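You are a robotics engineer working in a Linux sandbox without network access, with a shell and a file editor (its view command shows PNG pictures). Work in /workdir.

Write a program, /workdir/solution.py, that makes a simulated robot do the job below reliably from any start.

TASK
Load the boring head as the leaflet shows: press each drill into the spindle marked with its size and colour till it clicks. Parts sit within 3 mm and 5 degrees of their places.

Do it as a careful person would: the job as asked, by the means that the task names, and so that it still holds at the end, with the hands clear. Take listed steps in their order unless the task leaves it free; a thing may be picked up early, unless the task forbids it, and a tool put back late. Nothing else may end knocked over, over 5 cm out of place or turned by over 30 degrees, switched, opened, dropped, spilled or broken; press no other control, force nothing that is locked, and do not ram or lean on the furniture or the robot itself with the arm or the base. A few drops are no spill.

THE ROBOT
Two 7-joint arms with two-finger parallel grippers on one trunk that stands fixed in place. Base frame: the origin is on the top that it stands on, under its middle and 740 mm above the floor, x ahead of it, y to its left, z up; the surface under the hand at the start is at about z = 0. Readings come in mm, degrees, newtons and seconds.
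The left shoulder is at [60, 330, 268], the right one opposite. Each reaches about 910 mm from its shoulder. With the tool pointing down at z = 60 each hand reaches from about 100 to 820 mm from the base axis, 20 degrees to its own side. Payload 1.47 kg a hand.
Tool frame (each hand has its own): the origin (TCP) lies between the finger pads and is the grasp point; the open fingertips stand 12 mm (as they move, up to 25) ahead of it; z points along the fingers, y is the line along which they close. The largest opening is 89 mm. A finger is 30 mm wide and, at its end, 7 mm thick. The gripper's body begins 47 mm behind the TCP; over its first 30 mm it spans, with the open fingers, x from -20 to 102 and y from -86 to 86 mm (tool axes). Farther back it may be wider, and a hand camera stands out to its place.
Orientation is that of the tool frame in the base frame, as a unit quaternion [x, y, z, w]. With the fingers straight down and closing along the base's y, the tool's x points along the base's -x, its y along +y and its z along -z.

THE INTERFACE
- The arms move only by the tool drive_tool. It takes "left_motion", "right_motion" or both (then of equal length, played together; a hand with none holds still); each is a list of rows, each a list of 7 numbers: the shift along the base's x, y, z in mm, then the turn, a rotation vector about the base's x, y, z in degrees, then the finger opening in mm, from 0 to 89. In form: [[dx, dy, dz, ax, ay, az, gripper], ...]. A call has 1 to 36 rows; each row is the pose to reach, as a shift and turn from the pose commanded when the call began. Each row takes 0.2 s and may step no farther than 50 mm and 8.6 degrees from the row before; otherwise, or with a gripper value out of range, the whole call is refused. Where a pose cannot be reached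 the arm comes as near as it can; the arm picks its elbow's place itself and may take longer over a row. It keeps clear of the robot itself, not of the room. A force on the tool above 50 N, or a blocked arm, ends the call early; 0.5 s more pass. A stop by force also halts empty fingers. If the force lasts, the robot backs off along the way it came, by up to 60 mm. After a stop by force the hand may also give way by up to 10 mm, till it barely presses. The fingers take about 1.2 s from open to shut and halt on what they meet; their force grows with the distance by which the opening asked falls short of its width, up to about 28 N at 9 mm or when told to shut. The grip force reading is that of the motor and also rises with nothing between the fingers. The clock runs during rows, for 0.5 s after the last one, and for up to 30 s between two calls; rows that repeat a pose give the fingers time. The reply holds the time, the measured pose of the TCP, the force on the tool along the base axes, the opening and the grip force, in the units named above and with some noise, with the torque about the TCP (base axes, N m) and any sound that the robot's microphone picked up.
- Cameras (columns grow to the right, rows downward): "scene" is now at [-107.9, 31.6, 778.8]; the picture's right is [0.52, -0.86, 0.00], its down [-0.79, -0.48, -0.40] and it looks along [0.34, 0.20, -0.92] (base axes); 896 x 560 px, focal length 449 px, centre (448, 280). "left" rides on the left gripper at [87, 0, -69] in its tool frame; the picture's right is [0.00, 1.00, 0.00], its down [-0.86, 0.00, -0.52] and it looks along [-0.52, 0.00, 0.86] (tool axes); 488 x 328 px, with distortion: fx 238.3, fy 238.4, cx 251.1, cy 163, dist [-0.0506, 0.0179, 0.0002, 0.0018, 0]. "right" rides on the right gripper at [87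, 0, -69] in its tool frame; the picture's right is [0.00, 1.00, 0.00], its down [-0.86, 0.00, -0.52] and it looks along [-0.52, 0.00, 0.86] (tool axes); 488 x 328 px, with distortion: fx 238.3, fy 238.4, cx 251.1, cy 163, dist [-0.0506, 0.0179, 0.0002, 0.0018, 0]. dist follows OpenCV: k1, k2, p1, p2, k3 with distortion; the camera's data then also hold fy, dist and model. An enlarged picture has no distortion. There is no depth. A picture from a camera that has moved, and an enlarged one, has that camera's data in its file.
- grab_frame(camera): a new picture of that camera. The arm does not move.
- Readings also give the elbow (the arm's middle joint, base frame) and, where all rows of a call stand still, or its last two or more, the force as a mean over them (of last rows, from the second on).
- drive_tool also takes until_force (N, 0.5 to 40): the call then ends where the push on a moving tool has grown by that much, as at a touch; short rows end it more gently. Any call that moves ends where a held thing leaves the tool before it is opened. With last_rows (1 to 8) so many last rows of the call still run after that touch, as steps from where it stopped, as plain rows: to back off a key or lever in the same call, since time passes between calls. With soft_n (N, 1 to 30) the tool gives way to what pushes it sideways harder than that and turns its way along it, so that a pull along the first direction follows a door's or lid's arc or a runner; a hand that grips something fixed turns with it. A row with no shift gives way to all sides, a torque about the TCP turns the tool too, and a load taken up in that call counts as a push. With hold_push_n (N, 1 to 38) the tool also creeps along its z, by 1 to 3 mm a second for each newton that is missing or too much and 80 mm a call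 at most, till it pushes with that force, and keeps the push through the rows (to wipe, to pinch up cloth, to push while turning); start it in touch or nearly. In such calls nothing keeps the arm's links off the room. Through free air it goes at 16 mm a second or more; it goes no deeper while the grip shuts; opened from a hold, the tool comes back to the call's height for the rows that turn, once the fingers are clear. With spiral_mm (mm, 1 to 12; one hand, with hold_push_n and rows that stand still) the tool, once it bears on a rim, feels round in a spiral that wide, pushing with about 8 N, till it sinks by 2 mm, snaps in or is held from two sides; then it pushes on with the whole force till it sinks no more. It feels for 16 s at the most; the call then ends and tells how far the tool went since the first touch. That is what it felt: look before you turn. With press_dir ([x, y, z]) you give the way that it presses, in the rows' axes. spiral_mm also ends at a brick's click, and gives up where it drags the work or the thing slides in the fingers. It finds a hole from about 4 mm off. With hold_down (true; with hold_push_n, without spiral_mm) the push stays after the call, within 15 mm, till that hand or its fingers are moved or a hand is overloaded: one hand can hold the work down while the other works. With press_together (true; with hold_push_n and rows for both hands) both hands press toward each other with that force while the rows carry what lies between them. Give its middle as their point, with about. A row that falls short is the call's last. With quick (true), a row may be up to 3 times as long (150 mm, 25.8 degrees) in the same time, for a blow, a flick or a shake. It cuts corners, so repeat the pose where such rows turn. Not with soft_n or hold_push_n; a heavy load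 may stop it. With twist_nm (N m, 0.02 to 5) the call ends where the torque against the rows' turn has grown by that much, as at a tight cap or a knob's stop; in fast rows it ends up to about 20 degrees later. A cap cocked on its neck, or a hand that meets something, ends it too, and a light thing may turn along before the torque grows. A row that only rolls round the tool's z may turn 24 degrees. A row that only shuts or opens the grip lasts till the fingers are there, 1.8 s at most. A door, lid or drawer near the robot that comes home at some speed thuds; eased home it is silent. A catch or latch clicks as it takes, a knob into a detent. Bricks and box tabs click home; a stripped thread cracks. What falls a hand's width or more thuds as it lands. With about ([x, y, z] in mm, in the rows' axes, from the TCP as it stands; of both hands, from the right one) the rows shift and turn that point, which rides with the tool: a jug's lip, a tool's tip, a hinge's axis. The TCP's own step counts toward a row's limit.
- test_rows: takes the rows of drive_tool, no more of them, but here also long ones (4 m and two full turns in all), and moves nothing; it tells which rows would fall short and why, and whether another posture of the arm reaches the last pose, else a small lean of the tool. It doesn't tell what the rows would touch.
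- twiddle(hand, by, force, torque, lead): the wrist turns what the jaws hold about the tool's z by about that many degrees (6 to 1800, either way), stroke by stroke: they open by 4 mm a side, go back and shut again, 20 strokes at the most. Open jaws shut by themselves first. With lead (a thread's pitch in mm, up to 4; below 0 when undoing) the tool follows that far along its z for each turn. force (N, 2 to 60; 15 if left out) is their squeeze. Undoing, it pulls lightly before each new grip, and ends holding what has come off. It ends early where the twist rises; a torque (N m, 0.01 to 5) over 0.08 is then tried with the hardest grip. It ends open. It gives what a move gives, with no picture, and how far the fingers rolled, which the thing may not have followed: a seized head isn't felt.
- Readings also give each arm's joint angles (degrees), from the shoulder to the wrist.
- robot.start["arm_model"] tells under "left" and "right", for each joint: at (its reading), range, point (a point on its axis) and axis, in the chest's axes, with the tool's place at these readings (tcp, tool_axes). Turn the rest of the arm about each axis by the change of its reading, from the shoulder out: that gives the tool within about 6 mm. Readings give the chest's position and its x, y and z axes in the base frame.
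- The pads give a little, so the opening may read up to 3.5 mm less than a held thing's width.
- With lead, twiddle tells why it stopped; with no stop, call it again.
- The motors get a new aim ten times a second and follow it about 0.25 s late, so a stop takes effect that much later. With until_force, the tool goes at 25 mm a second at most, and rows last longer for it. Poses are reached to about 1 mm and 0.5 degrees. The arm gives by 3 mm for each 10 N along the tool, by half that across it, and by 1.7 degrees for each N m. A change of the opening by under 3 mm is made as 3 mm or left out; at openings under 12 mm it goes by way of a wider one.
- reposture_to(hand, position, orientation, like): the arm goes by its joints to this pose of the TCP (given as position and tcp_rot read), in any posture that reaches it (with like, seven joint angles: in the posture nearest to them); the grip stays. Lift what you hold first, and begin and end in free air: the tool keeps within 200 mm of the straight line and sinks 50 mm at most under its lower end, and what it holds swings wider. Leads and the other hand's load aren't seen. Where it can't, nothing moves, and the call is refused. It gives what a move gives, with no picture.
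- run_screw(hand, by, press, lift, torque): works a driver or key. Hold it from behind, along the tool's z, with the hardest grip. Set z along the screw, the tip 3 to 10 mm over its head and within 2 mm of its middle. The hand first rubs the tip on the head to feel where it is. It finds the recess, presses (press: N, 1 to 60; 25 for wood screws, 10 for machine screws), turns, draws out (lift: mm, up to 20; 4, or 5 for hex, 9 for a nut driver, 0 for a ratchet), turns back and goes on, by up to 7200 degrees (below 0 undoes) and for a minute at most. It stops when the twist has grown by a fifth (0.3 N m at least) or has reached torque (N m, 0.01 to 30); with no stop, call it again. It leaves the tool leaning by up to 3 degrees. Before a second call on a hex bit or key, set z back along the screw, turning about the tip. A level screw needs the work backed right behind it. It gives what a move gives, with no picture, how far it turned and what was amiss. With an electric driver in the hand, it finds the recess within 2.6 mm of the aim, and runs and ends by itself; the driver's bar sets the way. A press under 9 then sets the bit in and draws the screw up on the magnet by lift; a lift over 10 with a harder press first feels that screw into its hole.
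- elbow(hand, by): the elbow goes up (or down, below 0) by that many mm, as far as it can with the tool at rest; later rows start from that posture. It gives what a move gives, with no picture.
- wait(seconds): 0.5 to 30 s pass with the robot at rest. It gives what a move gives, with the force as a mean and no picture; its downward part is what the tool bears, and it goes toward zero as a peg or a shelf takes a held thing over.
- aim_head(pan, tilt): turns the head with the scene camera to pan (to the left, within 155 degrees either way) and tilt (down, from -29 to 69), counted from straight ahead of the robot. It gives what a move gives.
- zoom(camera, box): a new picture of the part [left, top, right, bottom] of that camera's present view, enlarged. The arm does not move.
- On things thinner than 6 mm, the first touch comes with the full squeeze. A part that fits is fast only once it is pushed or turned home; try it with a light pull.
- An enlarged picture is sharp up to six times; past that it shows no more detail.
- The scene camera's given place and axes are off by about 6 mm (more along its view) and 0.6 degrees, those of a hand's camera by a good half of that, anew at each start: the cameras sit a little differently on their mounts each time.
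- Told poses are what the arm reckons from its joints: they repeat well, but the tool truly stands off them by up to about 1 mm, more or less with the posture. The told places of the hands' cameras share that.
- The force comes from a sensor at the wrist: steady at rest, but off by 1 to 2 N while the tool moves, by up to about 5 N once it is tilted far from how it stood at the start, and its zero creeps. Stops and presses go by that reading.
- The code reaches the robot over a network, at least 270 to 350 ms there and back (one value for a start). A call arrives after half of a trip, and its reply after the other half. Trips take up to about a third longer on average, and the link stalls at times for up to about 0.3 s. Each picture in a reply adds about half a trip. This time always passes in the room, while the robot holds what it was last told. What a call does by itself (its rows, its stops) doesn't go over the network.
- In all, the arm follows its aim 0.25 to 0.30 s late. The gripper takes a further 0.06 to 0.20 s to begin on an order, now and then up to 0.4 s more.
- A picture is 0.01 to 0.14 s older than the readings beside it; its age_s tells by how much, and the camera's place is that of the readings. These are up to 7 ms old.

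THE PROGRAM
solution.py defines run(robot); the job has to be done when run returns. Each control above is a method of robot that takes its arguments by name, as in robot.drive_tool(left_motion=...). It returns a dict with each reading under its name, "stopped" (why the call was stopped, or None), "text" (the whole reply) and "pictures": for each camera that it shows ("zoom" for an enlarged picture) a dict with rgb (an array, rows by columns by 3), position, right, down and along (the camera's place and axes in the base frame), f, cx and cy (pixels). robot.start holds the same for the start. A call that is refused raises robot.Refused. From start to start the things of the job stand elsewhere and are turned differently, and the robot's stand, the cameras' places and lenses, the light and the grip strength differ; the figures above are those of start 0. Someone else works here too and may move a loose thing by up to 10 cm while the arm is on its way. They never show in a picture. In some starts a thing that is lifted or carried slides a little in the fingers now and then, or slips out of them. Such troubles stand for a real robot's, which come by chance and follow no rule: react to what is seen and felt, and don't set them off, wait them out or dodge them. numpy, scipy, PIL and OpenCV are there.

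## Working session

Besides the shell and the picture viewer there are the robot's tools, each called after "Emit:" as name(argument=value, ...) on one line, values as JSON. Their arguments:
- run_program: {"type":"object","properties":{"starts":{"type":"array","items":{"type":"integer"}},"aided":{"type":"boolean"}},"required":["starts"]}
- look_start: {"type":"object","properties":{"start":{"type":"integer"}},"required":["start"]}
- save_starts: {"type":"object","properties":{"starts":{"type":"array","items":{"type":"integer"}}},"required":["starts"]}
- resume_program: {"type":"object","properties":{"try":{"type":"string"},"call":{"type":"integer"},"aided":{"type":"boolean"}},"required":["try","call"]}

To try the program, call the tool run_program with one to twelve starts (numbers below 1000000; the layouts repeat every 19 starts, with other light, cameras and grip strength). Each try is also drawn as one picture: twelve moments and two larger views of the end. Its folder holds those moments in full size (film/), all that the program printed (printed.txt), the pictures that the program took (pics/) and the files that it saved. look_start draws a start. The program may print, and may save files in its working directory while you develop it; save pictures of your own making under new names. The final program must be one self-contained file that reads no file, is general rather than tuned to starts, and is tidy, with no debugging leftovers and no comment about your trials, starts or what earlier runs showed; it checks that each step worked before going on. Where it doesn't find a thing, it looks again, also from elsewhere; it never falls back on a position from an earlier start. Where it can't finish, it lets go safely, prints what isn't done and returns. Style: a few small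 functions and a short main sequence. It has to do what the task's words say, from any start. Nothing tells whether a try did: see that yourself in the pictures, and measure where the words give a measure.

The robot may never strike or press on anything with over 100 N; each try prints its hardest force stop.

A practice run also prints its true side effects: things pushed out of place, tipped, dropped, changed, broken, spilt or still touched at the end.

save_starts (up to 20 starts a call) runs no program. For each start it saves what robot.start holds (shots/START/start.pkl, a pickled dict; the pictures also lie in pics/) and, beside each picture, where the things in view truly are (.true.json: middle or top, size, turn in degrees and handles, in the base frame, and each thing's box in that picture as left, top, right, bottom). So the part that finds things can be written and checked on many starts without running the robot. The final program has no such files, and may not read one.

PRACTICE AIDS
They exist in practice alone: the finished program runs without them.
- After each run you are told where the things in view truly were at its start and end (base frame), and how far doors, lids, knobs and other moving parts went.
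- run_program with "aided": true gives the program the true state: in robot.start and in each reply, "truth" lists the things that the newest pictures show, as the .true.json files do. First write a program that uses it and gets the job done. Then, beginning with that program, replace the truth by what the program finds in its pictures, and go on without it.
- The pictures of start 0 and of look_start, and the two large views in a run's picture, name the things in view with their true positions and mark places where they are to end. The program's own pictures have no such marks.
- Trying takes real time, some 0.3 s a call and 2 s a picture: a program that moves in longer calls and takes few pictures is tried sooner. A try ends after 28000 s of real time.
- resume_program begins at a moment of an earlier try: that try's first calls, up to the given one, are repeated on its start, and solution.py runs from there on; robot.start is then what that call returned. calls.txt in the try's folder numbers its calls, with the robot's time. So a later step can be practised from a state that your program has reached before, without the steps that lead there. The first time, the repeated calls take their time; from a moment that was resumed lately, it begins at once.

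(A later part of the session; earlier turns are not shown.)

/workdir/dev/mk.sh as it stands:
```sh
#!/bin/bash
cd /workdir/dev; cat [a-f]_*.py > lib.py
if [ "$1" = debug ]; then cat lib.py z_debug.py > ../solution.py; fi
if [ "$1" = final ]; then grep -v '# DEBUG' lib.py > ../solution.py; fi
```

Emit:
run_program(starts=[0,1,2,3,4,5,7,9,11,13,14,16])

```text
start 0: the program ran to its end; ended at 1688 s after 648 calls; force stops 0; side effects: bh drill5 was dropped, not set down; picture: runs/026_start0/film.png
truly, at the start (base frame, mm): thick drill middle [198.0, 16.0, 55.0], turned -89.0 degrees; thin drill middle [346.0, 58.0, 10.0], turned -125.0 degrees; thin drill middle [171.0, -115.0, 10.0], turned -79.0 degrees; thin drill middle [331.0, -63.0, 10.0], turned 4.0 degrees; thick drill middle [253.0, 42.0, 55.0], turned -89.0 degrees; cam borer middle [305.0, 119.0, 10.0], turned 76.0 degrees; hinge borer middle [107.0, -73.0, 13.0], turned 14.0 degrees; boring head leaflet middle [513.0, 134.0, 133.0], turned -93.0 degrees; drill block middle [226.0, -9.0, 15.0], turned -89.0 degrees; torch middle [490.0, -280.0, 22.0], turned -110.0 degrees; chuck box middle [610.0, -210.0, 25.0], turned -86.0 degrees
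truly, at the end (base frame, mm): thick drill middle [219.0, 386.0, 114.0], turned -123.0 degrees; thin drill middle [220.0, 290.0, 106.0], turned -128.0 degrees; thin drill middle [220.0, 322.0, 106.0], turned -30.0 degrees; thin drill middle [220.0, 354.0, 106.0], turned -6.0 degrees; thick drill middle [220.0, 258.0, 114.0], turned 12.0 degrees; cam borer middle [220.0, 226.0, 109.0], turned -168.0 degrees; hinge borer middle [220.0, 193.0, 111.0], turned -12.0 degrees; torch middle [490.0, -280.0, 22.0], turned -110.0 degrees; folding rule middle [450.0, 670.0, 17.0], turned -78.0 degrees; boring head leaflet middle [513.0, 134.0, 133.0], turned -93.0 degrees
Spindle 1: TEST DROP of the black 8 mm drill.
Spindle 1: TEST DROP of the black 8 mm drill.
Spindle 1: the right hand got no proper hold of the black 8 mm drill.
Spindle 1: TEST DROP of the black 8 mm drill.
Spindle 1: TEST DROP of the black 8 mm drill.
Spindle 7: the black 35 mm borer slipped out of the right hand.
Spindle 7: the black 35 mm borer slipped out of the right hand.
All seven drills are home.

start 1: the program ran to its end; ended at 1717 s after 662 calls; force stops 0; side effects: bh drill5 was dropped, not set down; bh drill1 was dropped, not set down; picture: runs/026_start1/film.png
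truly, at the start (base frame, mm): thick drill middle [211.0, -96.0, 55.0], turned -76.0 degrees; thin drill middle [340.0, -195.0, 10.0], turned -145.0 degrees; thin drill middle [188.0, 40.0, 18.0], turned 3.0 degrees; thin drill middle [217.0, -250.0, 10.0], turned -9.0 degrees; thick drill middle [258.0, -59.0, 55.0], turned -76.0 degrees; cam borer middle [121.0, 4.0, 10.0], turned 95.0 degrees; hinge borer middle [147.0, -150.0, 13.0], turned 95.0 degrees; boring head leaflet middle [547.0, 121.0, 133.0], turned -88.0 degrees; drill block middle [244.0, -114.0, 15.0], turned -76.0 degrees; torch middle [490.0, -380.0, 22.0], turned -110.0 degrees; chuck box middle [610.0, -310.0, 25.0], turned -86.0 degrees; stop pin box middle [610.0, 430.0, 23.0], turned -95.0 degrees; collet box middle [610.0, -460.0, 20.0], turned -97.0 degrees
truly, at the end (base frame, mm): thick drill middle [220.0, 286.0, 114.0], turned -56.0 degrees; thin drill middle [220.0, 190.0, 106.0], turned 15.0 degrees; thin drill middle [220.0, 222.0, 106.0], turned -11.0 degrees; thin drill middle [220.0, 254.0, 106.0], turned -10.0 degrees; thick drill middle [220.0, 158.0, 114.0], turned -124.0 degrees; cam borer middle [220.0, 126.0, 109.0], turned -9.0 degrees; hinge borer middle [220.0, 94.0, 111.0], turned -78.0 degrees; torch middle [490.0, -380.0, 22.0], turned -110.0 degrees; folding rule middle [450.0, 570.0, 17.0], turned -78.0 degrees; stop pin box middle [610.0, 430.0, 23.0], turned -95.0 degrees; collet box middle [610.0, -460.0, 20.0], turned -97.0 degrees
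Spindle 1: TEST DROP of the black 8 mm drill.
Spindle 1: TEST DROP of the black 8 mm drill.
Spindle 5: TEST DROP of the black 8 mm drill.
Spindle 5: the black 8 mm drill slipped out of the right hand.
Spindle 5: TEST DROP of the black 8 mm drill.
Spindle 3: the right hand got no proper hold of the black 5 mm drill.
Spindle 6: the red 15 mm borer slipped out of the right hand.
Spindle 7: the black 35 mm borer slipped out of the right hand.
All seven drills are home.

start 2: the program ran to its end; ended at 2734 s after 974 calls; force stops 0; side effects: bh drill5 was dropped, not set down; bh drill1 was dropped, not set down; picture: runs/026_start2/film.png
truly, at the start (base frame, mm): thick drill middle [193.0, 25.0, 55.0], turned -90.0 degrees; thin drill middle [286.0, 57.0, 10.0], turned 105.0 degrees; thin drill middle [152.0, 144.0, 10.0], turned -176.0 degrees; thin drill middle [131.0, -18.0, 10.0], turned -175.0 degrees; thick drill middle [248.0, 50.0, 55.0], turned -90.0 degrees; cam borer middle [320.0, -82.0, 10.0], turned -65.0 degrees; hinge borer middle [127.0, 42.0, 13.0], turned -175.0 degrees; boring head leaflet middle [448.0, 230.0, 133.0], turned -99.0 degrees; folding rule middle [450.0, 670.0, 17.0], turned -78.0 degrees; stop pin box middle [610.0, 530.0, 23.0], turned -95.0 degrees; drill block middle [220.0, 0.0, 15.0], turned -90.0 degrees; steel parts dish middle [580.0, 710.0, 21.0], turned -90.0 degrees; chuck box middle [610.0, -210.0, 25.0], turned -86.0 degrees; torch middle [490.0, -280.0, 22.0], turned -110.0 degrees
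truly, at the end (base frame, mm): thick drill middle [220.0, 258.0, 114.0], turned 11.0 degrees; thin drill middle [220.0, 290.0, 106.0], turned -47.0 degrees; thin drill middle [220.0, 322.0, 106.0], turned 65.0 degrees; thin drill middle [220.0, 354.0, 106.0], turned 14.0 degrees; thick drill middle [220.0, 386.0, 114.0], turned -124.0 degrees; cam borer middle [220.0, 226.0, 109.0], turned 124.0 degrees; hinge borer middle [220.0, 193.0, 111.0], turned -64.0 degrees; boring head leaflet middle [449.0, 230.0, 133.0], turned -99.0 degrees; torch middle [490.0, -280.0, 22.0], turned -110.0 degrees; folding rule middle [450.0, 670.0, 17.0], turned -78.0 degrees
Spindle 1: TEST DROP of the black 8 mm drill.
Spindle 1: the black 8 mm drill slipped out of the left hand.
Spindle 1: TEST DROP of the black 8 mm drill.
Spindle 1: TEST DROP of the black 8 mm drill.
Spindle 1: the black 8 mm drill slipped out of the right hand.
Spindle 1: TEST DROP of the black 8 mm drill.
Spindle 1: the black 8 mm drill slipped out of the left hand.
Spindle 1: the black 8 mm drill slipped out of the right hand.
Spindle 5: the fingers found no room round the black 8 mm drill.
Spindle 5: the fingers found no room round the black 8 mm drill.
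Spindle 5: the fingers found no room round the black 8 mm drill.
Spindle 5: the fingers found no room round the black 8 mm drill.
Spindle 5: the fingers found no room round the black 8 mm drill.
Spindle 5: the fingers found no room round the black 8 mm drill.
Spindle 5: the fingers found no room round the black 8 mm drill.
Spindle 5: the fingers found no room round the black 8 mm drill.
Spindle 5: the fingers found no room round the black 8 mm drill.
Spindle 6: the red 15 mm borer slipped out of the right hand.
Spindle 7: the black 35 mm borer slipped out of the right hand.
All seven drills are home.

start 3: the program ran to its end; ended at 1698 s after 678 calls; force stops 0; side effects: bh drill2 was dropped, not set down; picture: runs/026_start3/film.png
truly, at the start (base frame, mm): thick drill middle [248.0, 65.0, 55.0], turned -93.0 degrees; thin drill middle [155.0, 31.0, 10.0], turned -19.0 degrees; thin drill middle [324.0, -88.0, 10.0], turned 148.0 degrees; thin drill middle [298.0, 195.0, 18.0], turned -180.0 degrees; thick drill middle [304.0, 88.0, 55.0], turned -93.0 degrees; cam borer middle [396.0, 112.0, 10.0], turned -40.0 degrees; hinge borer middle [196.0, -74.0, 13.0], turned 1.0 degrees; drill block middle [274.0, 39.0, 15.0], turned -93.0 degrees; torch middle [540.0, -230.0, 22.0], turned -110.0 degrees; boring head leaflet middle [589.0, 297.0, 133.0], turned -85.0 degrees; chuck box middle [660.0, -160.0, 25.0], turned -86.0 degrees
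truly, at the end (base frame, mm): thick drill middle [270.0, 436.0, 114.0], turned -100.0 degrees; thin drill middle [270.0, 340.0, 106.0], turned 52.0 degrees; thin drill middle [270.0, 372.0, 106.0], turned -53.0 degrees; thin drill middle [270.0, 404.0, 106.0], turned -4.0 degrees; thick drill middle [270.0, 308.0, 114.0], turned 124.0 degrees; cam borer middle [270.0, 276.0, 109.0], turned 11.0 degrees; hinge borer middle [271.0, 244.0, 111.0], turned -89.0 degrees; boring head leaflet middle [589.0, 296.0, 133.0], turned -85.0 degrees; small roller middle [320.0, -730.0, 24.0], turned -90.0 degrees; torch middle [540.0, -230.0, 22.0], turned -110.0 degrees; paint brush middle [510.0, -650.0, 8.0], turned -98.0 degrees
Spindle 1: TEST DROP of the black 8 mm drill.
Spindle 5: the black 8 mm drill slipped out of the right hand.
Spindle 2: TEST DROP of the red 5 mm drill.
Spindle 2: TEST DROP of the red 5 mm drill.
Spindle 2: TEST DROP of the red 5 mm drill.
Spindle 2: the red 5 mm drill slipped out of the right hand.
Spindle 2: the red 5 mm drill slipped out of the right hand.
Spindle 2: the red 5 mm drill slipped out of the right hand.
Spindle 4: the red 5 mm drill slipped out of the right hand.
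Spindle 4: the red 5 mm drill slipped out of the right hand.
Spindle 3: the black 5 mm drill slipped out of the right hand.
Spindle 3: the black 5 mm drill slipped out of the right hand.
All seven drills are home.

start 4: the program ran to its end; ended at 1112 s after 472 calls; force stops 0; side effects: bh drill3 was dropped, not set down; bh drill1 was dropped, not set down; picture: runs/026_start4/film.png
truly, at the start (base frame, mm): thick drill middle [204.0, -37.0, 55.0], turned -95.0 degrees; thin drill middle [301.0, -21.0, 10.0], turned 92.0 degrees; thin drill middle [416.0, 64.0, 10.0], turned 167.0 degrees; thin drill middle [345.0, 67.0, 10.0], turned -180.0 degrees; thick drill middle [261.0, -17.0, 55.0], turned -95.0 degrees; cam borer middle [265.0, 101.0, 12.0], turned -119.0 degrees; hinge borer middle [148.0, -180.0, 13.0], turned 70.0 degrees; boring head leaflet middle [626.0, 110.0, 133.0], turned -96.0 degrees; drill block middle [230.0, -64.0, 15.0], turned -95.0 degrees
truly, at the end (base frame, mm): thick drill middle [320.0, 208.0, 114.0], turned -124.0 degrees; thin drill middle [320.0, 240.0, 106.0], turned 56.0 degrees; thin drill middle [320.0, 272.0, 106.0], turned 58.0 degrees; thin drill middle [320.0, 304.0, 106.0], turned -12.0 degrees; thick drill middle [320.0, 336.0, 114.0], turned -64.0 degrees; cam borer middle [320.0, 176.0, 109.0], turned 8.0 degrees; hinge borer middle [320.0, 144.0, 111.0], turned 172.0 degrees; torch middle [590.0, -330.0, 22.0], turned -110.0 degrees; folding rule middle [550.0, 620.0, 17.0], turned -78.0 degrees
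Spindle 5: TEST DROP of the black 8 mm drill.
Spindle 3: TEST DROP of the black 5 mm drill.
Spindle 7: the black 35 mm borer slipped out of the right hand.
All seven drills are home.

start 5: the program ran to its end; ended at 1640 s after 635 calls; force stops 0; side effects: bh drill2 was dropped, not set down; bh drill1 was dropped, not set down; picture: runs/026_start5/film.png
truly, at the start (base frame, mm): thick drill middle [242.0, -75.0, 55.0], turned -90.0 degrees; thin drill middle [154.0, -80.0, 10.0], turned 69.0 degrees; thin drill middle [309.0, -246.0, 10.0], turned 125.0 degrees; thin drill middle [198.0, -117.0, 10.0], turned -110.0 degrees; thick drill middle [297.0, -50.0, 55.0], turned -90.0 degrees; cam borer middle [166.0, -19.0, 10.0], turned -150.0 degrees; hinge borer middle [282.0, 47.0, 21.0], turned 89.0 degrees; boring head leaflet middle [510.0, 21.0, 133.0], turned -100.0 degrees; drill block middle [270.0, -100.0, 15.0], turned -90.0 degrees; torch middle [540.0, -380.0, 22.0], turned -110.0 degrees; chuck box middle [660.0, -310.0, 25.0], turned -86.0 degrees; collet box middle [660.0, -460.0, 20.0], turned -97.0 degrees
truly, at the end (base frame, mm): thick drill middle [270.0, 157.0, 114.0], turned -21.0 degrees; thin drill middle [270.0, 189.0, 106.0], turned 55.0 degrees; thin drill middle [270.0, 222.0, 106.0], turned 15.0 degrees; thin drill middle [270.0, 254.0, 106.0], turned -10.0 degrees; thick drill middle [270.0, 286.0, 114.0], turned -90.0 degrees; cam borer middle [270.0, 126.0, 109.0], turned -11.0 degrees; hinge borer middle [270.0, 94.0, 111.0], turned -161.0 degrees; torch middle [540.0, -380.0, 22.0], turned -110.0 degrees; folding rule middle [500.0, 570.0, 17.0], turned -78.0 degrees
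Spindle 1: TEST DROP of the black 8 mm drill.
Spindle 5: TEST DROP of the black 8 mm drill.
Spindle 4: TEST DROP of the red 5 mm drill.
Spindle 4: TEST DROP of the red 5 mm drill.
Spindle 7: the right hand was stopped on its way.
All seven drills are home.

start 7: the program ran to its end; ended at 3179 s after 910 calls; force stops 0; side effects: none; picture: runs/026_start7/film.png
truly, at the start (base frame, mm): thick drill middle [193.0, 25.0, 55.0], turned -90.0 degrees; thin drill middle [315.0, 66.0, 10.0], turned -7.0 degrees; thin drill middle [106.0, 6.0, 10.0], turned -56.0 degrees; thin drill middle [104.0, -85.0, 10.0], turned -4.0 degrees; thick drill middle [248.0, 50.0, 55.0], turned -90.0 degrees; cam borer middle [297.0, -134.0, 10.0], turned -128.0 degrees; hinge borer middle [292.0, -14.0, 13.0], turned 14.0 degrees; boring head leaflet middle [503.0, 131.0, 133.0], turned -88.0 degrees; stop pin box middle [610.0, 530.0, 23.0], turned -95.0 degrees; chuck box middle [610.0, -210.0, 25.0], turned -86.0 degrees; folding rule middle [450.0, 670.0, 17.0], turned -78.0 degrees; torch middle [490.0, -280.0, 22.0], turned -110.0 degrees
truly, at the end (base frame, mm): thick drill middle [265.0, 106.0, 33.0], turned -59.0 degrees; thin drill middle [315.0, 66.0, 10.0], turned -7.0 degrees; thin drill middle [106.0, 6.0, 10.0], turned -56.0 degrees; thin drill middle [104.0, -85.0, 10.0], turned -4.0 degrees; thick drill middle [220.0, 386.0, 114.0], turned -59.0 degrees; cam borer middle [297.0, -134.0, 10.0], turned -128.0 degrees; hinge borer middle [292.0, -14.0, 13.0], turned 14.0 degrees; torch middle [490.0, -280.0, 22.0], turned -110.0 degrees; folding rule middle [450.0, 670.0, 17.0], turned -78.0 degrees; boring head leaflet middle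 [503.0, 131.0, 133.0], turned -88.0 degrees
Spindle 5: TEST DROP of the black 8 mm drill.
Spindle 5: no black 8 mm drill was found.
Spindle 5: no black 8 mm drill was found.
Spindle 5: no black 8 mm drill was found.
Spindle 5: no black 8 mm drill was found.
Spindle 5: no black 8 mm drill was found.
Spindle 5: no black 8 mm drill was found.
Spindle 5: no black 8 mm drill was found.
Spindle 5: no black 8 mm drill was found.
Spindle 5: no black 8 mm drill was found.
Not done: the black 8 mm drill is not home in spindle 5.
Not done: the red 5 mm drill is not home in spindle 2.
Not done: the red 5 mm drill is not home in spindle 4.
Not done: the black 5 mm drill is not home in spindle 3.
Not done: the red 15 mm borer is not home in spindle 6.
Not done: the black 35 mm borer is not home in spindle 7.

start 9: the program ran to its end; ended at 1557 s after 602 calls; force stops 0; side effects: bh drill5 was dropped, not set down; picture: runs/026_start9/film.png
truly, at the start (base frame, mm): thick drill middle [128.0, -65.0, 55.0], turned -81.0 degrees; thin drill middle [248.0, -35.0, 10.0], turned 46.0 degrees; thin drill middle [230.0, -81.0, 10.0], turned 88.0 degrees; thin drill middle [237.0, 14.0, 10.0], turned -40.0 degrees; thick drill middle [178.0, -32.0, 55.0], turned -81.0 degrees; cam borer middle [261.0, -121.0, 10.0], turned 113.0 degrees; hinge borer middle [131.0, 35.0, 13.0], turned -90.0 degrees; boring head leaflet middle [452.0, 106.0, 133.0], turned -101.0 degrees; drill block middle [159.0, -86.0, 15.0], turned -81.0 degrees; stop pin box middle [660.0, 430.0, 23.0], turned -95.0 degrees; torch middle [540.0, -380.0, 22.0], turned -110.0 degrees
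truly, at the end (base frame, mm): thick drill middle [270.0, 286.0, 114.0], turned -80.0 degrees; thin drill middle [270.0, 254.0, 106.0], turned -10.0 degrees; thin drill middle [270.0, 222.0, 106.0], turned 0.0 degrees; thin drill middle [270.0, 190.0, 106.0], turned -57.0 degrees; thick drill middle [270.0, 158.0, 114.0], turned -101.0 degrees; cam borer middle [270.0, 126.0, 109.0], turned 7.0 degrees; hinge borer middle [270.0, 93.0, 111.0], turned -141.0 degrees; torch middle [540.0, -380.0, 22.0], turned -110.0 degrees; folding rule middle [500.0, 570.0, 17.0], turned -78.0 degrees; boring head leaflet middle [453.0, 106.0, 133.0], turned -100.0 degrees
Spindle 5: TEST DROP of the black 8 mm drill.
Spindle 5: TEST DROP of the black 8 mm drill.
Spindle 5: TEST DROP of the black 8 mm drill.
Spindle 5: TEST DROP of the black 8 mm drill.
Spindle 7: the right hand got no proper hold of the black 35 mm borer.
All seven drills are home.

start 11: the program ran to its end; ended at 2455 s after 825 calls; force stops 0; side effects: bh drill3 was dropped, not set down; bh drill1 was dropped, not set down; picture: runs/026_start11/film.png
truly, at the start (base frame, mm): thick drill middle [192.0, -25.0, 55.0], turned -90.0 degrees; thin drill middle [172.0, 68.0, 10.0], turned -67.0 degrees; thin drill middle [257.0, 65.0, 10.0], turned -109.0 degrees; thin drill middle [119.0, 13.0, 10.0], turned -54.0 degrees; thick drill middle [248.0, 0.0, 55.0], turned -90.0 degrees; cam borer middle [336.0, -40.0, 10.0], turned 164.0 degrees; hinge borer middle [309.0, -142.0, 13.0], turned -7.0 degrees; boring head leaflet middle [492.0, 131.0, 133.0], turned -96.0 degrees; chuck box middle [610.0, -260.0, 25.0], turned -86.0 degrees; torch middle [490.0, -330.0, 22.0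], turned -110.0 degrees; drill block middle [220.0, -50.0, 15.0], turned -90.0 degrees; collet box middle [610.0, -410.0, 20.0], turned -97.0 degrees
truly, at the end (base frame, mm): thick drill middle [220.0, 208.0, 114.0], turned 35.0 degrees; thin drill middle [220.0, 240.0, 106.0], turned -109.0 degrees; thin drill middle [220.0, 272.0, 106.0], turned -40.0 degrees; thin drill middle [220.0, 304.0, 106.0], turned -14.0 degrees; thick drill middle [220.0, 336.0, 114.0], turned -59.0 degrees; cam borer middle [220.0, 176.0, 109.0], turned -12.0 degrees; hinge borer middle [220.0, 144.0, 111.0], turned 171.0 degrees; torch middle [490.0, -330.0, 22.0], turned -110.0 degrees; folding rule middle [450.0, 620.0, 17.0], turned -78.0 degrees; boring head leaflet middle [492.0, 131.0, 133.0], turned -96.0 degrees; stop pin box middle [610.0, 480.0, 23.0], turned -95.0 degrees; collet box middle [610.0, -410.0, 20.0], turned -97.0 degrees
Spindle 1: TEST DROP of the black 8 mm drill.
Spindle 5: TEST DROP of the black 8 mm drill.
Spindle 5: TEST DROP of the red 5 mm drill.
Spindle 5: TEST DROP of the black 5 mm drill.
Spindle 5: no black 8 mm drill was found.
Spindle 5: no black 8 mm drill was found.
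All seven drills are home.

start 13: the program ran to its end; ended at 1709 s after 707 calls; force stops 0; side effects: bh drill4 was dropped, not set down; bh drill1 was dropped, not set down; bh drill3 was dropped, not set down; picture: runs/026_start13/film.png
truly, at the start (base frame, mm): thick drill middle [142.0, -125.0, 55.0], turned -90.0 degrees; thin drill middle [142.0, -225.0, 47.0], turned 125.0 degrees; thin drill middle [252.0, -127.0, 10.0], turned 58.0 degrees; thin drill middle [115.0, -31.0, 10.0], turned 167.0 degrees; thick drill middle [197.0, -100.0, 55.0], turned -90.0 degrees; cam borer middle [186.0, -290.0, 10.0], turned -24.0 degrees; hinge borer middle [35.0, -179.0, 13.0], turned 32.0 degrees; boring head leaflet middle [482.0, 26.0, 133.0], turned -87.0 degrees; torch middle [440.0, -430.0, 22.0], turned -110.0 degrees; collet box middle [560.0, -510.0, 20.0], turned -97.0 degrees; chuck box middle [560.0, -360.0, 25.0], turned -86.0 degrees; duct tape middle [540.0, -770.0, 24.0], turned -90.0 degrees; drill block middle [170.0, -150.0, 15.0], turned -90.0 degrees
truly, at the end (base frame, mm): thick drill middle [170.0, 108.0, 114.0], turned 38.0 degrees; thin drill middle [170.0, 140.0, 106.0], turned 104.0 degrees; thin drill middle [170.0, 172.0, 106.0], turned 14.0 degrees; thin drill middle [170.0, 204.0, 106.0], turned 6.0 degrees; thick drill middle [170.0, 236.0, 114.0], turned 121.0 degrees; cam borer middle [170.0, 76.0, 109.0], turned -36.0 degrees; hinge borer middle [170.0, 43.0, 111.0], turned -90.0 degrees; folding rule middle [400.0, 520.0, 17.0], turned -78.0 degrees; torch middle [440.0, -430.0, 22.0], turned -110.0 degrees; stop pin box middle [560.0, 380.0, 23.0], turned -95.0 degrees; chuck box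 middle [560.0, -360.0, 25.0], turned -86.0 degrees; steel parts dish middle [530.0, 560.0, 21.0], turned -90.0 degrees; collet box middle [560.0, -510.0, 20.0], turned -97.0 degrees; drill block middle [170.0, -149.0, 15.0], turned -90.0 degrees
Spindle 1: TEST DROP of the black 8 mm drill.
Spindle 5: the right hand was stopped on its way.
Spindle 2: TEST DROP of the red 5 mm drill.
Spindle 2: TEST DROP of the red 5 mm drill.
Spindle 4: the red 5 mm drill slipped out of the right hand.
Spindle 3: TEST DROP of the black 5 mm drill.
Spindle 6: the red 15 mm borer slipped out of the right hand.
All seven drills are home.

start 14: the program ran to its end; ended at 1236 s after 487 calls; force stops 0; side effects: none; picture: runs/026_start14/film.png
truly, at the start (base frame, mm): thick drill middle [180.0, -37.0, 55.0], turned -96.0 degrees; thin drill middle [322.0, -211.0, 10.0], turned 45.0 degrees; thin drill middle [141.0, -21.0, 10.0], turned -88.0 degrees; thin drill middle [298.0, -4.0, 10.0], turned 142.0 degrees; thick drill middle [237.0, -17.0, 55.0], turned -96.0 degrees; cam borer middle [121.0, -140.0, 10.0], turned 165.0 degrees; hinge borer middle [102.0, -183.0, 13.0], turned 2.0 degrees; boring head leaflet middle [495.0, 128.0, 133.0], turned -95.0 degrees; drill block middle [205.0, -64.0, 15.0], turned -96.0 degrees; torch middle [490.0, -380.0, 22.0], turned -110.0 degrees
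truly, at the end (base frame, mm): thick drill middle [220.0, 286.0, 114.0], turned -65.0 degrees; thin drill middle [220.0, 254.0, 106.0], turned 12.0 degrees; thin drill middle [220.0, 222.0, 106.0], turned 168.0 degrees; thin drill middle [220.0, 190.0, 106.0], turned 14.0 degrees; thick drill middle [220.0, 158.0, 114.0], turned -97.0 degrees; cam borer middle [220.0, 126.0, 109.0], turned -12.0 degrees; hinge borer middle [220.0, 93.0, 111.0], turned -90.0 degrees; torch middle [490.0, -380.0, 22.0], turned -110.0 degrees; folding rule middle [450.0, 570.0, 17.0], turned -78.0 degrees; boring head leaflet middle [495.0, 128.0, 133.0], turned -95.0 degrees; stop pin box middle [610.0, 430.0, 23.0], turned -95.0 degrees; collet box middle [610.0, -460.0, 20.0], turned -97.0 degrees
Spindle 4: TEST DROP of the red 5 mm drill.
Spindle 4: TEST DROP of the red 5 mm drill.
Spindle 4: TEST DROP of the red 5 mm drill.
Spindle 3: TEST DROP of the black 5 mm drill.
Spindle 6: the red 15 mm borer is not where it was expected.
All seven drills are home.

start 16: the program ran to its end; ended at 2619 s after 877 calls; force stops 0; side effects: bh drill4 was dropped, not set down; picture: runs/026_start16/film.png
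truly, at the start (base frame, mm): thick drill middle [242.0, -75.0, 55.0], turned -90.0 degrees; thin drill middle [147.0, -10.0, 10.0], turned 94.0 degrees; thin drill middle [156.0, -204.0, 10.0], turned -23.0 degrees; thin drill middle [377.0, -161.0, 10.0], turned -149.0 degrees; thick drill middle [297.0, -50.0, 55.0], turned -90.0 degrees; cam borer middle [284.0, -243.0, 10.0], turned -79.0 degrees; hinge borer middle [347.0, -18.0, 13.0], turned 2.0 degrees; boring head leaflet middle [505.0, 132.0, 133.0], turned -98.0 degrees; drill block middle [270.0, -100.0, 15.0], turned -90.0 degrees; torch middle [540.0, -380.0, 22.0], turned -110.0 degrees
truly, at the end (base frame, mm): thick drill middle [270.0, 158.0, 114.0], turned -90.0 degrees; thin drill middle [270.0, 254.0, 106.0], turned 12.0 degrees; thin drill middle [205.0, -386.0, 10.0], turned 109.0 degrees; thin drill middle [280.0, 192.0, 99.0], turned -78.0 degrees; thick drill middle [270.0, 286.0, 114.0], turned -90.0 degrees; cam borer middle [284.0, -243.0, 10.0], turned -79.0 degrees; hinge borer middle [347.0, -18.0, 13.0], turned 2.0 degrees; torch middle [540.0, -380.0, 22.0], turned -110.0 degrees; folding rule middle [500.0, 570.0, 17.0], turned -78.0 degrees; boring head leaflet middle [505.0, 132.0, 133.0], turned -98.0 degrees
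Spindle 4: TEST DROP of the red 5 mm drill.
Spindle 4: TEST DROP of the red 5 mm drill.
Spindle 4: TEST DROP of the red 5 mm drill.
Spindle 4: TEST DROP of the red 5 mm drill.
Spindle 4: no red 5 mm drill was found.
Spindle 4: no red 5 mm drill was found.
Spindle 4: no red 5 mm drill was found.
Spindle 4: no red 5 mm drill was found.
Spindle 4: no red 5 mm drill was found.
Spindle 4: no red 5 mm drill was found.
Not done: the red 5 mm drill is not home in spindle 4.
Not done: the black 5 mm drill is not home in spindle 3.
Not done: the red 15 mm borer is not home in spindle 6.
Not done: the black 35 mm borer is not home in spindle 7.
```

```bash
cd /workdir/dev && ./mk.sh debug; cd ../runs; for s in 7 16 2 11; do echo == $s; grep -v " go \|push\|eased\|pic \|^leaflet\|^block\|confirm\|took" 026_start$s/log.txt | awk '/DROP /{n=NR} {a[NR]=$0} END{for(i=n-1;i<=NR&&i<n+26;i++)print a[i]}' | cut -c1-210; done
```

```text
== 7
    t 225.9 left [257.9 202.9 238. ] F [-0.3, 0.2, 0.3] w 27.5 {'err': 0.7}  ['heard: thud']
## Spindle 5: TEST DROP of the black 8 mm drill.
    t 237.8 left [441.9 362.  727.7] F [0.6, -0.4, 0.4] w 12.0 {'off': 114.0}  []
wide [('black 35 ', 1.02, [289.0, -3.0, 10.0]), ('red 5 mm ', 1.0, [109.0, -85.0, 12.0]), ('black 5 m', 0.98, [109.0, 1.0, 11.0]), ('red 15 mm', 0.96, [304.0, -138.0, 10.0]), ('red 5 mm ', 0.95, [320.0, 64.0, 1
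  seen red 15 mm borer 1.0 [ 296.3 -134.6    9.1] [-0.9  0.4 -0.1] True
  seen red 5 mm drill 1.0 [315.1  65.8  10.4] [-1.   0.1  0. ] True
  seen black 8 mm drill 0.8 [293.5 -16.2  11.8] [ 0.3 -1.   0.1] True
  seen red 5 mm drill 1.0 [314.8  65.4  11.3] [-1.   0.1 -0. ] True
  seen red 5 mm drill 1.0 [315.3  65.4  10.5] [-1.   0.1 -0. ] True
  seen black 8 mm drill 0.81 [293.2 -16.   10. ] [ 0.3 -1.  -0. ] False
  seen black 5 mm drill 0.64 [265.8 105.7  37.3] [-0.6  0.8 -0.2] True
  seen black 5 mm drill 0.58 [282.8  73.6  38.9] [ 1.  -0.2 -0.2] True
wide [('red 15 mm', 1.0, [306.0, -137.0, 12.0]), ('red 5 mm ', 0.94, [113.0, -85.0, 12.0]), ('black 5 m', 0.9, [112.0, 0.0, 12.0])]
wide [('red 5 mm ', 0.98, [323.0, 64.0, 12.0]), ('red 15 mm', 0.98, [306.0, -137.0, 10.0]), ('black 5 m', 0.91, [112.0, 1.0, 10.0]), ('black 5 m', 0.81, [292.0, -4.0, 15.0]), ('black 35 ', 0.69, [127.0, -85.0, 
wide [('red 5 mm ', 1.0, [111.0, -85.0, 11.0]), ('black 5 m', 0.98, [110.0, 1.0, 11.0]), ('red 15 mm', 0.95, [305.0, -138.0, 11.0]), ('black 35 ', 0.92, [289.0, -3.0, 12.0]), ('black 5 m', 0.72, [278.0, 111.0, 
  seen red 5 mm drill 1.0 [314.6  65.5  11.1] [-1.   0.1  0. ] True
  seen black 8 mm drill 0.77 [293.  -16.2  12.7] [ 0.3 -1.   0.1] False
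  seen red 5 mm drill 1.0 [315.2  65.5  11.5] [-1.   0.1  0. ] True
  seen red 15 mm borer 1.0 [ 296.2 -134.2    9.7] [-0.9  0.4 -0.1] True
  seen black 35 mm borer 0.77 [292.  -13.9  13.5] [ 0.3 -1.   0.1] True
  seen red 5 mm drill 1.0 [314.7  65.6  10.7] [-1.   0.1  0. ] False
  seen black 5 mm drill 0.94 [105.9   6.5   7.6] [-0.6  0.8  0. ] False
wide [('red 5 mm ', 0.99, [322.0, 64.0, 11.0]), ('black 35 ', 0.86, [290.0, -6.0, 9.0]), ('red 15 mm', 0.67, [306.0, -137.0, 12.0]), ('black 35 ', 0.6, [271.0, 106.0, 39.0]), ('black 5 m', 0.56, [201.0, 311.0, 
  seen red 5 mm drill 1.0 [314.8  65.3  10.3] [-1.   0.1  0. ] True
  seen black 35 mm borer 0.79 [293.7 -14.2  12. ] [ 0.3 -0.9  0.1] False
  seen black 5 mm drill 0.58 [282.7  73.   35.8] [ 1.  -0.1 -0.3] True
wide []
== 16
    t 919.0 left [273.1 187.2 295.8] F [-0.1, -0.4, 0.3] w 27.5 {'err': 0.3}  ['heard: thud']
## Spindle 4: TEST DROP of the red 5 mm drill.
wide [('black 35 ', 1.02, [346.0, -7.0, 10.0]), ('red 15 mm', 0.99, [293.0, -240.0, 9.0]), ('black 35 ', 0.96, [332.0, -6.0, 37.0]), ('black 35 ', 0.72, [329.0, 5.0, 12.0]), ('black 35 ', 0.7, [313.0, 6.0, 42.0
  seen black 35 mm borer 0.8 [347.  -17.5  12.4] [ 0.  -1.   0.1] True
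  seen black 35 mm borer 0.86 [346.9 -18.1  12.9] [ 0.  -1.   0.2] True
  seen black 35 mm borer 0.83 [346.9 -17.2  12.3] [ 0. -1.  0.] True
wide [('red 15 mm', 1.0, [293.0, -239.0, 12.0]), ('black 5 m', 0.99, [212.0, -384.0, 11.0])]
wide [('black 35 ', 0.98, [348.0, -6.0, 11.0]), ('black 5 m', 0.96, [211.0, -384.0, 8.0]), ('red 15 mm', 0.94, [293.0, -238.0, 10.0])]
wide [('red 15 mm', 1.0, [292.0, -239.0, 11.0]), ('black 5 m', 0.71, [211.0, -382.0, 12.0]), ('black 35 ', 0.56, [298.0, -223.0, 10.0])]
wide [('black 35 ', 0.8, [348.0, -6.0, 11.0]), ('black 5 m', 0.62, [272.0, 192.0, 100.0]), ('black 5 m', 0.58, [275.0, 315.0, 74.0])]
wide [('black 35 ', 0.65, [265.0, 198.0, 100.0]), ('black 35 ', 0.6, [257.0, 281.0, 119.0]), ('black 35 ', 0.57, [294.0, 263.0, 83.0]), ('black 5 m', 0.56, [292.0, 171.0, 75.0]), ('black 35 ', 0.55, [253.0, 235
wide []
wide [('black 5 m', 1.0, [211.0, -385.0, 8.0]), ('red 15 mm', 0.99, [293.0, -239.0, 10.0]), ('black 35 ', 0.59, [276.0, -205.0, 42.0])]
  seen red 15 mm borer 1.0 [ 283.4 -243.1   10.5] [-0.9 -0.5 -0. ] True
wide [('black 5 m', 0.94, [211.0, -386.0, 10.0]), ('red 15 mm', 0.73, [292.0, -242.0, 9.0])]
wide [('black 5 m', 1.0, [211.0, -384.0, 9.0]), ('red 15 mm', 1.0, [292.0, -239.0, 9.0])]
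## Spindle 4: no red 5 mm drill was found.
wide [('black 35 ', 1.03, [346.0, -6.0, 10.0]), ('red 15 mm', 0.99, [293.0, -240.0, 9.0]), ('black 35 ', 0.95, [332.0, -6.0, 37.0]), ('black 35 ', 0.72, [329.0, 5.0, 12.0]), ('black 35 ', 0.68, [313.0, 6.0, 42.
  seen black 35 mm borer 0.82 [347.  -17.4  12.3] [ 0.  -1.   0.1] True
  seen black 35 mm borer 0.89 [348.3 -17.5  13. ] [ 0.1 -1.   0.1] True
  seen black 35 mm borer 0.81 [348.6 -17.8  12.7] [ 0.1 -1.   0.1] True
wide [('black 5 m', 1.0, [212.0, -384.0, 9.0]), ('red 15 mm', 1.0, [293.0, -239.0, 11.0]), ('black 35 ', 0.62, [223.0, -374.0, 50.0])]
  seen red 15 mm borer 1.0 [ 284.7 -243.3   10.7] [-0.9 -0.5 -0. ] False
  seen black 5 mm drill 0.96 [ 205.2 -386.2    9.7] [-0.9 -0.3  0. ] True
wide [('black 5 m', 0.96, [212.0, -383.0, 9.0]), ('red 15 mm', 0.94, [293.0, -238.0, 9.0]), ('black 35 ', 0.92, [347.0, -5.0, 9.0])]
wide [('red 15 mm', 1.0, [293.0, -241.0, 9.0]), ('black 5 m', 0.71, [211.0, -383.0, 12.0])]
wide [('black 5 m', 0.79, [354.0, -51.0, 18.0]), ('black 5 m', 0.59, [272.0, 192.0, 100.0])]
== 2
    t 541.3 left [321.8 185.9 190.7] F [0.0, -0.6, -0.9] w 27.5 {'err': 0.3}  ['heard: thud']
## Spindle 1: TEST DROP of the black 8 mm drill.
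wide [('black 35 ', 1.04, [130.0, 32.0, 9.0]), ('red 5 mm ', 1.0, [126.0, -18.0, 10.0]), ('red 5 mm ', 1.0, [282.0, 63.0, 18.0]), ('red 15 mm', 1.0, [328.0, -76.0, 10.0]), ('black 8 m', 0.98, [296.0, 260.0, 8.0
  seen red 5 mm drill 1.0 [287.7  57.5  11.5] [ 0.2 -1.  -0. ] True
  seen red 15 mm borer 0.83 [321.1 -81.3  10.8] [-0.7 -0.7 -0.1] False
  seen black 8 mm drill 0.96 [331.6 248.4   9.6] [ 0.3  1.  -0. ] True
  seen black 8 mm drill 0.91 [293.5 248.   11. ] [-0.  -1.  -0.1] True
pick left black 8 mm drill [327.3 234.5   9.9] 8.0 14.0 tilt 12 room 1.8
    t 641.1 left [341.5 291.1  53.4] F [0.3, -0.2, -0.5] w 0.0 {'err': 0.4} STOP ['stopped in row 6 (left hand): the held thing left the tool']
## Spindle 1: the black 8 mm drill slipped out of the left hand.
wide [('black 35 ', 1.04, [130.0, 32.0, 9.0]), ('red 15 mm', 1.0, [328.0, -76.0, 10.0]), ('red 5 mm ', 1.0, [126.0, -18.0, 10.0]), ('red 5 mm ', 1.0, [282.0, 63.0, 18.0]), ('black 8 m', 0.98, [296.0, 261.0, 8.0
  seen red 5 mm drill 0.99 [287.6  57.6  11. ] [ 0.2 -1.   0. ] True
  seen red 15 mm borer 0.87 [321.  -81.5  10.3] [-0.7 -0.7 -0.1] False
  seen black 8 mm drill 0.94 [347.3 252.6  11. ] [ 0.2  1.  -0. ] True
  seen black 8 mm drill 0.91 [295.9 248.8  10.3] [-0. -1. -0.] True
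  seen black 5 mm drill 0.56 [297.2 222.5  15. ] [0.1 1.  0. ] True
pick right black 8 mm drill [296.2 263.3  10.6] 8.0 14.0 tilt 12 room 3.8
    t 753.5 right [ 359.8 -199.8   28.7] F [0.4, -0.3, 0.6] w 7.6 {'until_force': 4, 'err': 1.7} STOP ['stopped in row 13 (right hand): the force on the tool changed by as much as was asked']
put down [ 360.5 -150.     8.8]
  seen red 15 mm borer 1.0 [321.9 -82.8   9. ] [-0.7 -0.7 -0.1] False
  seen black 8 mm drill 0.95 [ 361.5 -164.     9. ] [ 0. -1. -0.] True
pick right black 8 mm drill [ 361.5 -149.5    9.4] 10.0 22.0 tilt 0 room 23.4
    t 791.8 right [ 361.5 -121.6   98.3] F [0.2, -0.5, 0.3] w 0.0 {'err': 5.6} STOP ['stopped in row 4 (right hand): the held thing left the tool']
## Spindle 1: the black 8 mm drill slipped out of the right hand.
wide [('black 35 ', 1.02, [130.0, 32.0, 9.0]), ('black 8 m', 1.0, [341.0, -137.0, 11.0]), ('red 15 mm', 1.0, [328.0, -76.0, 10.0]), ('red 5 mm ', 1.0, [126.0, -18.0, 10.0]), ('red 5 mm ', 1.0, [282.0, 63.0, 18.
  seen red 15 mm borer 1.0 [321.8 -81.8  11.4] [-0.7 -0.7 -0. ] True
  seen black 8 mm drill 0.92 [ 342.1 -151.2   10.3] [ 0. -1. -0.] True
== 11
    t 827.2 right [ 306.4 -135.7  333.5] F [-0.1, 0.1, -0.2] w 28.4 {'err': 0.1}  ['heard: thud']
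## Spindle 5: TEST DROP of the black 5 mm drill.
wide [('black 35 ', 1.12, [419.0, -148.0, 12.0]), ('black 5 m', 1.0, [335.0, -122.0, 11.0]), ('red 15 mm', 1.0, [336.0, -49.0, 11.0]), ('red 5 mm ', 1.0, [123.0, 9.0, 12.0]), ('black 35 ', 0.99, [226.0, 77.0, 8
  seen black 5 mm drill 0.97 [ 339.  -116.2   11.2] [0.5 0.9 0. ] True
  seen black 35 mm borer 0.9 [ 424.5 -158.    14.2] [ 0.4 -0.9  0.1] True
  seen red 15 mm borer 0.71 [336.3 -39.7  10.6] [-0.   1.  -0.1] False
  seen red 5 mm drill 0.93 [290.5  -9.2  19.1] [-0.9  0.2  0.3] True
  seen black 35 mm borer 0.83 [234.4  84.7  11.8] [0.7 0.7 0.1] True
  seen red 5 mm drill 0.95 [291.2  -8.9  19.6] [-0.9  0.2  0.3] False
  seen red 5 mm drill 0.94 [120.3  14.    9.8] [-0.6  0.8  0. ] True
  seen black 35 mm borer 0.8 [234.6  85.3  12.4] [0.7 0.7 0.1] False
  seen red 5 mm drill 0.55 [144.7  20.1  36.7] [-0.7  0.7 -0.1] True
wide []
wide [('black 35 ', 1.01, [420.0, -148.0, 11.0]), ('red 15 mm', 1.0, [336.0, -48.0, 10.0]), ('red 5 mm ', 0.99, [298.0, -10.0, 16.0]), ('black 5 m', 0.98, [336.0, -122.0, 10.0]), ('black 35 ', 0.91, [227.0, 78.
  seen red 5 mm drill 1.0 [119.8  14.   11.3] [-0.6  0.8  0. ] True
  seen red 15 mm borer 0.99 [336.2 -39.4   9.9] [-0.  1. -0.] False
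  seen red 5 mm drill 0.96 [290.8  -8.5  19.3] [-0.9  0.2  0.3] True
  seen black 35 mm borer 0.82 [234.9  85.3  12.7] [0.7 0.7 0.1] True
  seen red 15 mm borer 1.0 [336.  -39.4  10.8] [-0.  1. -0.] True
  seen red 5 mm drill 1.0 [290.9  -8.6  19.5] [-0.9  0.3  0.3] True
  seen black 5 mm drill 0.98 [ 338.5 -116.7   10.3] [ 0.5  0.9 -0. ] True
  seen black 8 mm drill 0.89 [235.6  87.4  11.2] [0.7 0.7 0. ] False
wide [('red 5 mm ', 1.0, [124.0, 8.0, 10.0]), ('red 5 mm ', 0.92, [297.0, -10.0, 19.0]), ('black 35 ', 0.89, [227.0, 77.0, 10.0]), ('black 35 ', 0.6, [246.0, 175.0, 75.0]), ('black 5 m', 0.58, [249.0, 136.0, 74
  seen black 35 mm borer 0.8 [235.   84.5  13.1] [0.7 0.7 0.1] True
  seen red 5 mm drill 0.94 [119.3  13.2   9.6] [-0.6  0.8  0. ] False
  seen black 8 mm drill 0.79 [235.5  87.   11.4] [0.7 0.7 0.1] True
  seen red 5 mm drill 0.67 [146.   25.6  40.4] [-0.7  0.7 -0.1] False
```

```bash
cd /workdir/runs; cat 026_start7/pics/034_zoom.json; echo; head -12 026_start7/calls.txt; grep -n "^wide" 026_start7/log.txt | sed -n 2p | cut -c1-900; grep -v " go \|push\|eased\|pic \|^leaflet\|^block\|confirm\|took\|^wide" 026_start2/log.txt | awk '/no room/&&!n{n=NR} {a[NR]=$0} END{for(i=n-8;i<=NR&&i<n+12;i++)print a[i]}' | cut -c1-250;  grep -A8 "no room" 026_start2/log.txt | tail -8 | cut -c1-200
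```

```text
{"position": [337.5, 30.9, 247.2], "right": [0.0041, -1.0, -0.0009], "down": [-0.9815, -0.0042, 0.1918], "along": [-0.1918, 0.0001, -0.9815], "f": 406.6, "cx": 164.8, "cy": 161.1, "age_s": 0.034}
1 2.4 s drive_tool
2 5.9 s drive_tool
3 10.2 s reposture_to
4 14.3 s reposture_to
5 15.7 s aim_head
6 16.1 s grab_frame
7 19.0 s zoom
8 19.6 s zoom
9 20.1 s zoom
10 20.7 s zoom
11 21.2 s zoom
12 39.0 s reposture_to
67:wide [('black 35 ', 1.02, [289.0, -3.0, 10.0]), ('red 5 mm ', 1.0, [109.0, -85.0, 12.0]), ('black 5 m', 0.98, [109.0, 1.0, 11.0]), ('red 15 mm', 0.96, [304.0, -138.0, 10.0]), ('red 5 mm ', 0.95, [320.0, 64.0, 11.0]), ('black 35 ', 0.85, [277.0, -2.0, 35.0]), ('black 5 m', 0.84, [278.0, 104.0, 17.0]), ('black 5 m', 0.68, [267.0, 102.0, 39.0])]
  seen black 8 mm drill 0.92 [ 342.1 -151.2   10.3] [ 0. -1. -0.] True
  seen red 5 mm drill 0.99 [287.6  57.5  11.6] [ 0.2 -1.  -0. ] True
  seen red 5 mm drill 0.83 [322.2 -78.9  11.1] [-0.8 -0.6 -0.1] False
pick right black 8 mm drill [ 341.7 -136.7   10.9] 10.0 22.0 tilt 0 room 4.8
  REFUSED right [ 38. -10.   0. 150.   0.  40. 127.] [  -4.  -36.   25.  168.   77.   60. -123.] [ 290. -103.  153.]
    t 918.7 left [221.1 384.2 139.5] F [0.0, 0.0, -0.7] w 19.6 {'until_force': 6, 'err': 17.2} STOP ['stopped in row 9 (left hand): the force on the tool changed by as much as was asked']
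  insert 0 left over [-0.1  0.7 17.2] [0.0, 0.0, -0.7]
    t 929.0 left [220.  384.5 123.3] F [-0.9, 2.6, 10.5] w 19.6 {'err': 4.2}  ['heard: snap']
## Spindle 5: the fingers found no room round the black 8 mm drill.
  seen black 35 mm borer 1.01 [127.6  43.5  14.5] [-0.1  1.   0.2] True
  seen red 5 mm drill 0.99 [132.1 -17.4  11.7] [1.  0.1 0. ] True
  seen black 5 mm drill 0.98 [153.3 143.9  13.1] [ 0.1 -1.  -0. ] True
  seen red 15 mm borer 1.0 [321.3 -81.5  11.4] [-0.7 -0.7 -0. ] True
  seen red 5 mm drill 0.93 [288.8  57.2  12. ] [ 0.2 -1.  -0. ] False
  seen red 5 mm drill 0.99 [287.5  57.6  10.9] [ 0.2 -1.   0. ] True
  seen red 15 mm borer 0.9 [321.  -81.4   9.9] [-0.7 -0.7 -0.1] False
  seen black 8 mm drill 0.88 [345.3 251.2   9.8] [ 0.2  1.  -0. ] True
## Spindle 5: the fingers found no room round the black 8 mm drill.
    t 1055.2 right [339.7 303.8 226.3] F [0.2, -0.4, 0.3] w 88.4 {'err': 13.5}  ['right hand out of reach, approached as far as the arm can: row 7 (row 7: the arm is stretched; short by 14.0 mm and 0.0 degrees)']
  seen black 35 mm borer 1.04 [127.7  43.5  14.2] [-0.1  1.   0.2] True
    t 1723.5 right [339.8 302.7 230.7] F [0.0, 0.3, 0.1] w 88.4 {'err': 8.5}  ['right hand out of reach, approached as far as the arm can: row 6 (row 6: the arm is stretched; short by 8.0 mm and 0.0 d
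    go left 1724.8 [288.6 437.6 328.6] 1 [ 10 -70 -23 149 -22  79  -1]
    go right 1730.5 [ 288.6 -438.1  328.8] 2 [ 10 -70 -23 149 -22  79  -2]
leaflet [452.9 229.2   0. ] -10.4 (0.6702123, 1.0)
wide [('black 35 ', 1.04, [130.0, 32.0, 9.0]), ('red 15 mm', 1.0, [328.0, -76.0, 10.0]), ('red 5 mm ', 1.0, [126.0, -18.0, 11.0]), ('red 5 mm ', 1.0, [282.0, 63.0, 18.0]), ('black 8 m', 0.98, [343.0, 
    go right 1748.7 [115.3  88.  152. ] 2 [ 66  -3  25 134 -24  51 107]
  seen black 35 mm borer 1.01 [127.4  43.3  14.5] [-0.1  1.   0.2] True
  seen red 5 mm drill 1.0 [131.8 -17.6  11.6] [1.  0.1 0. ] True
```

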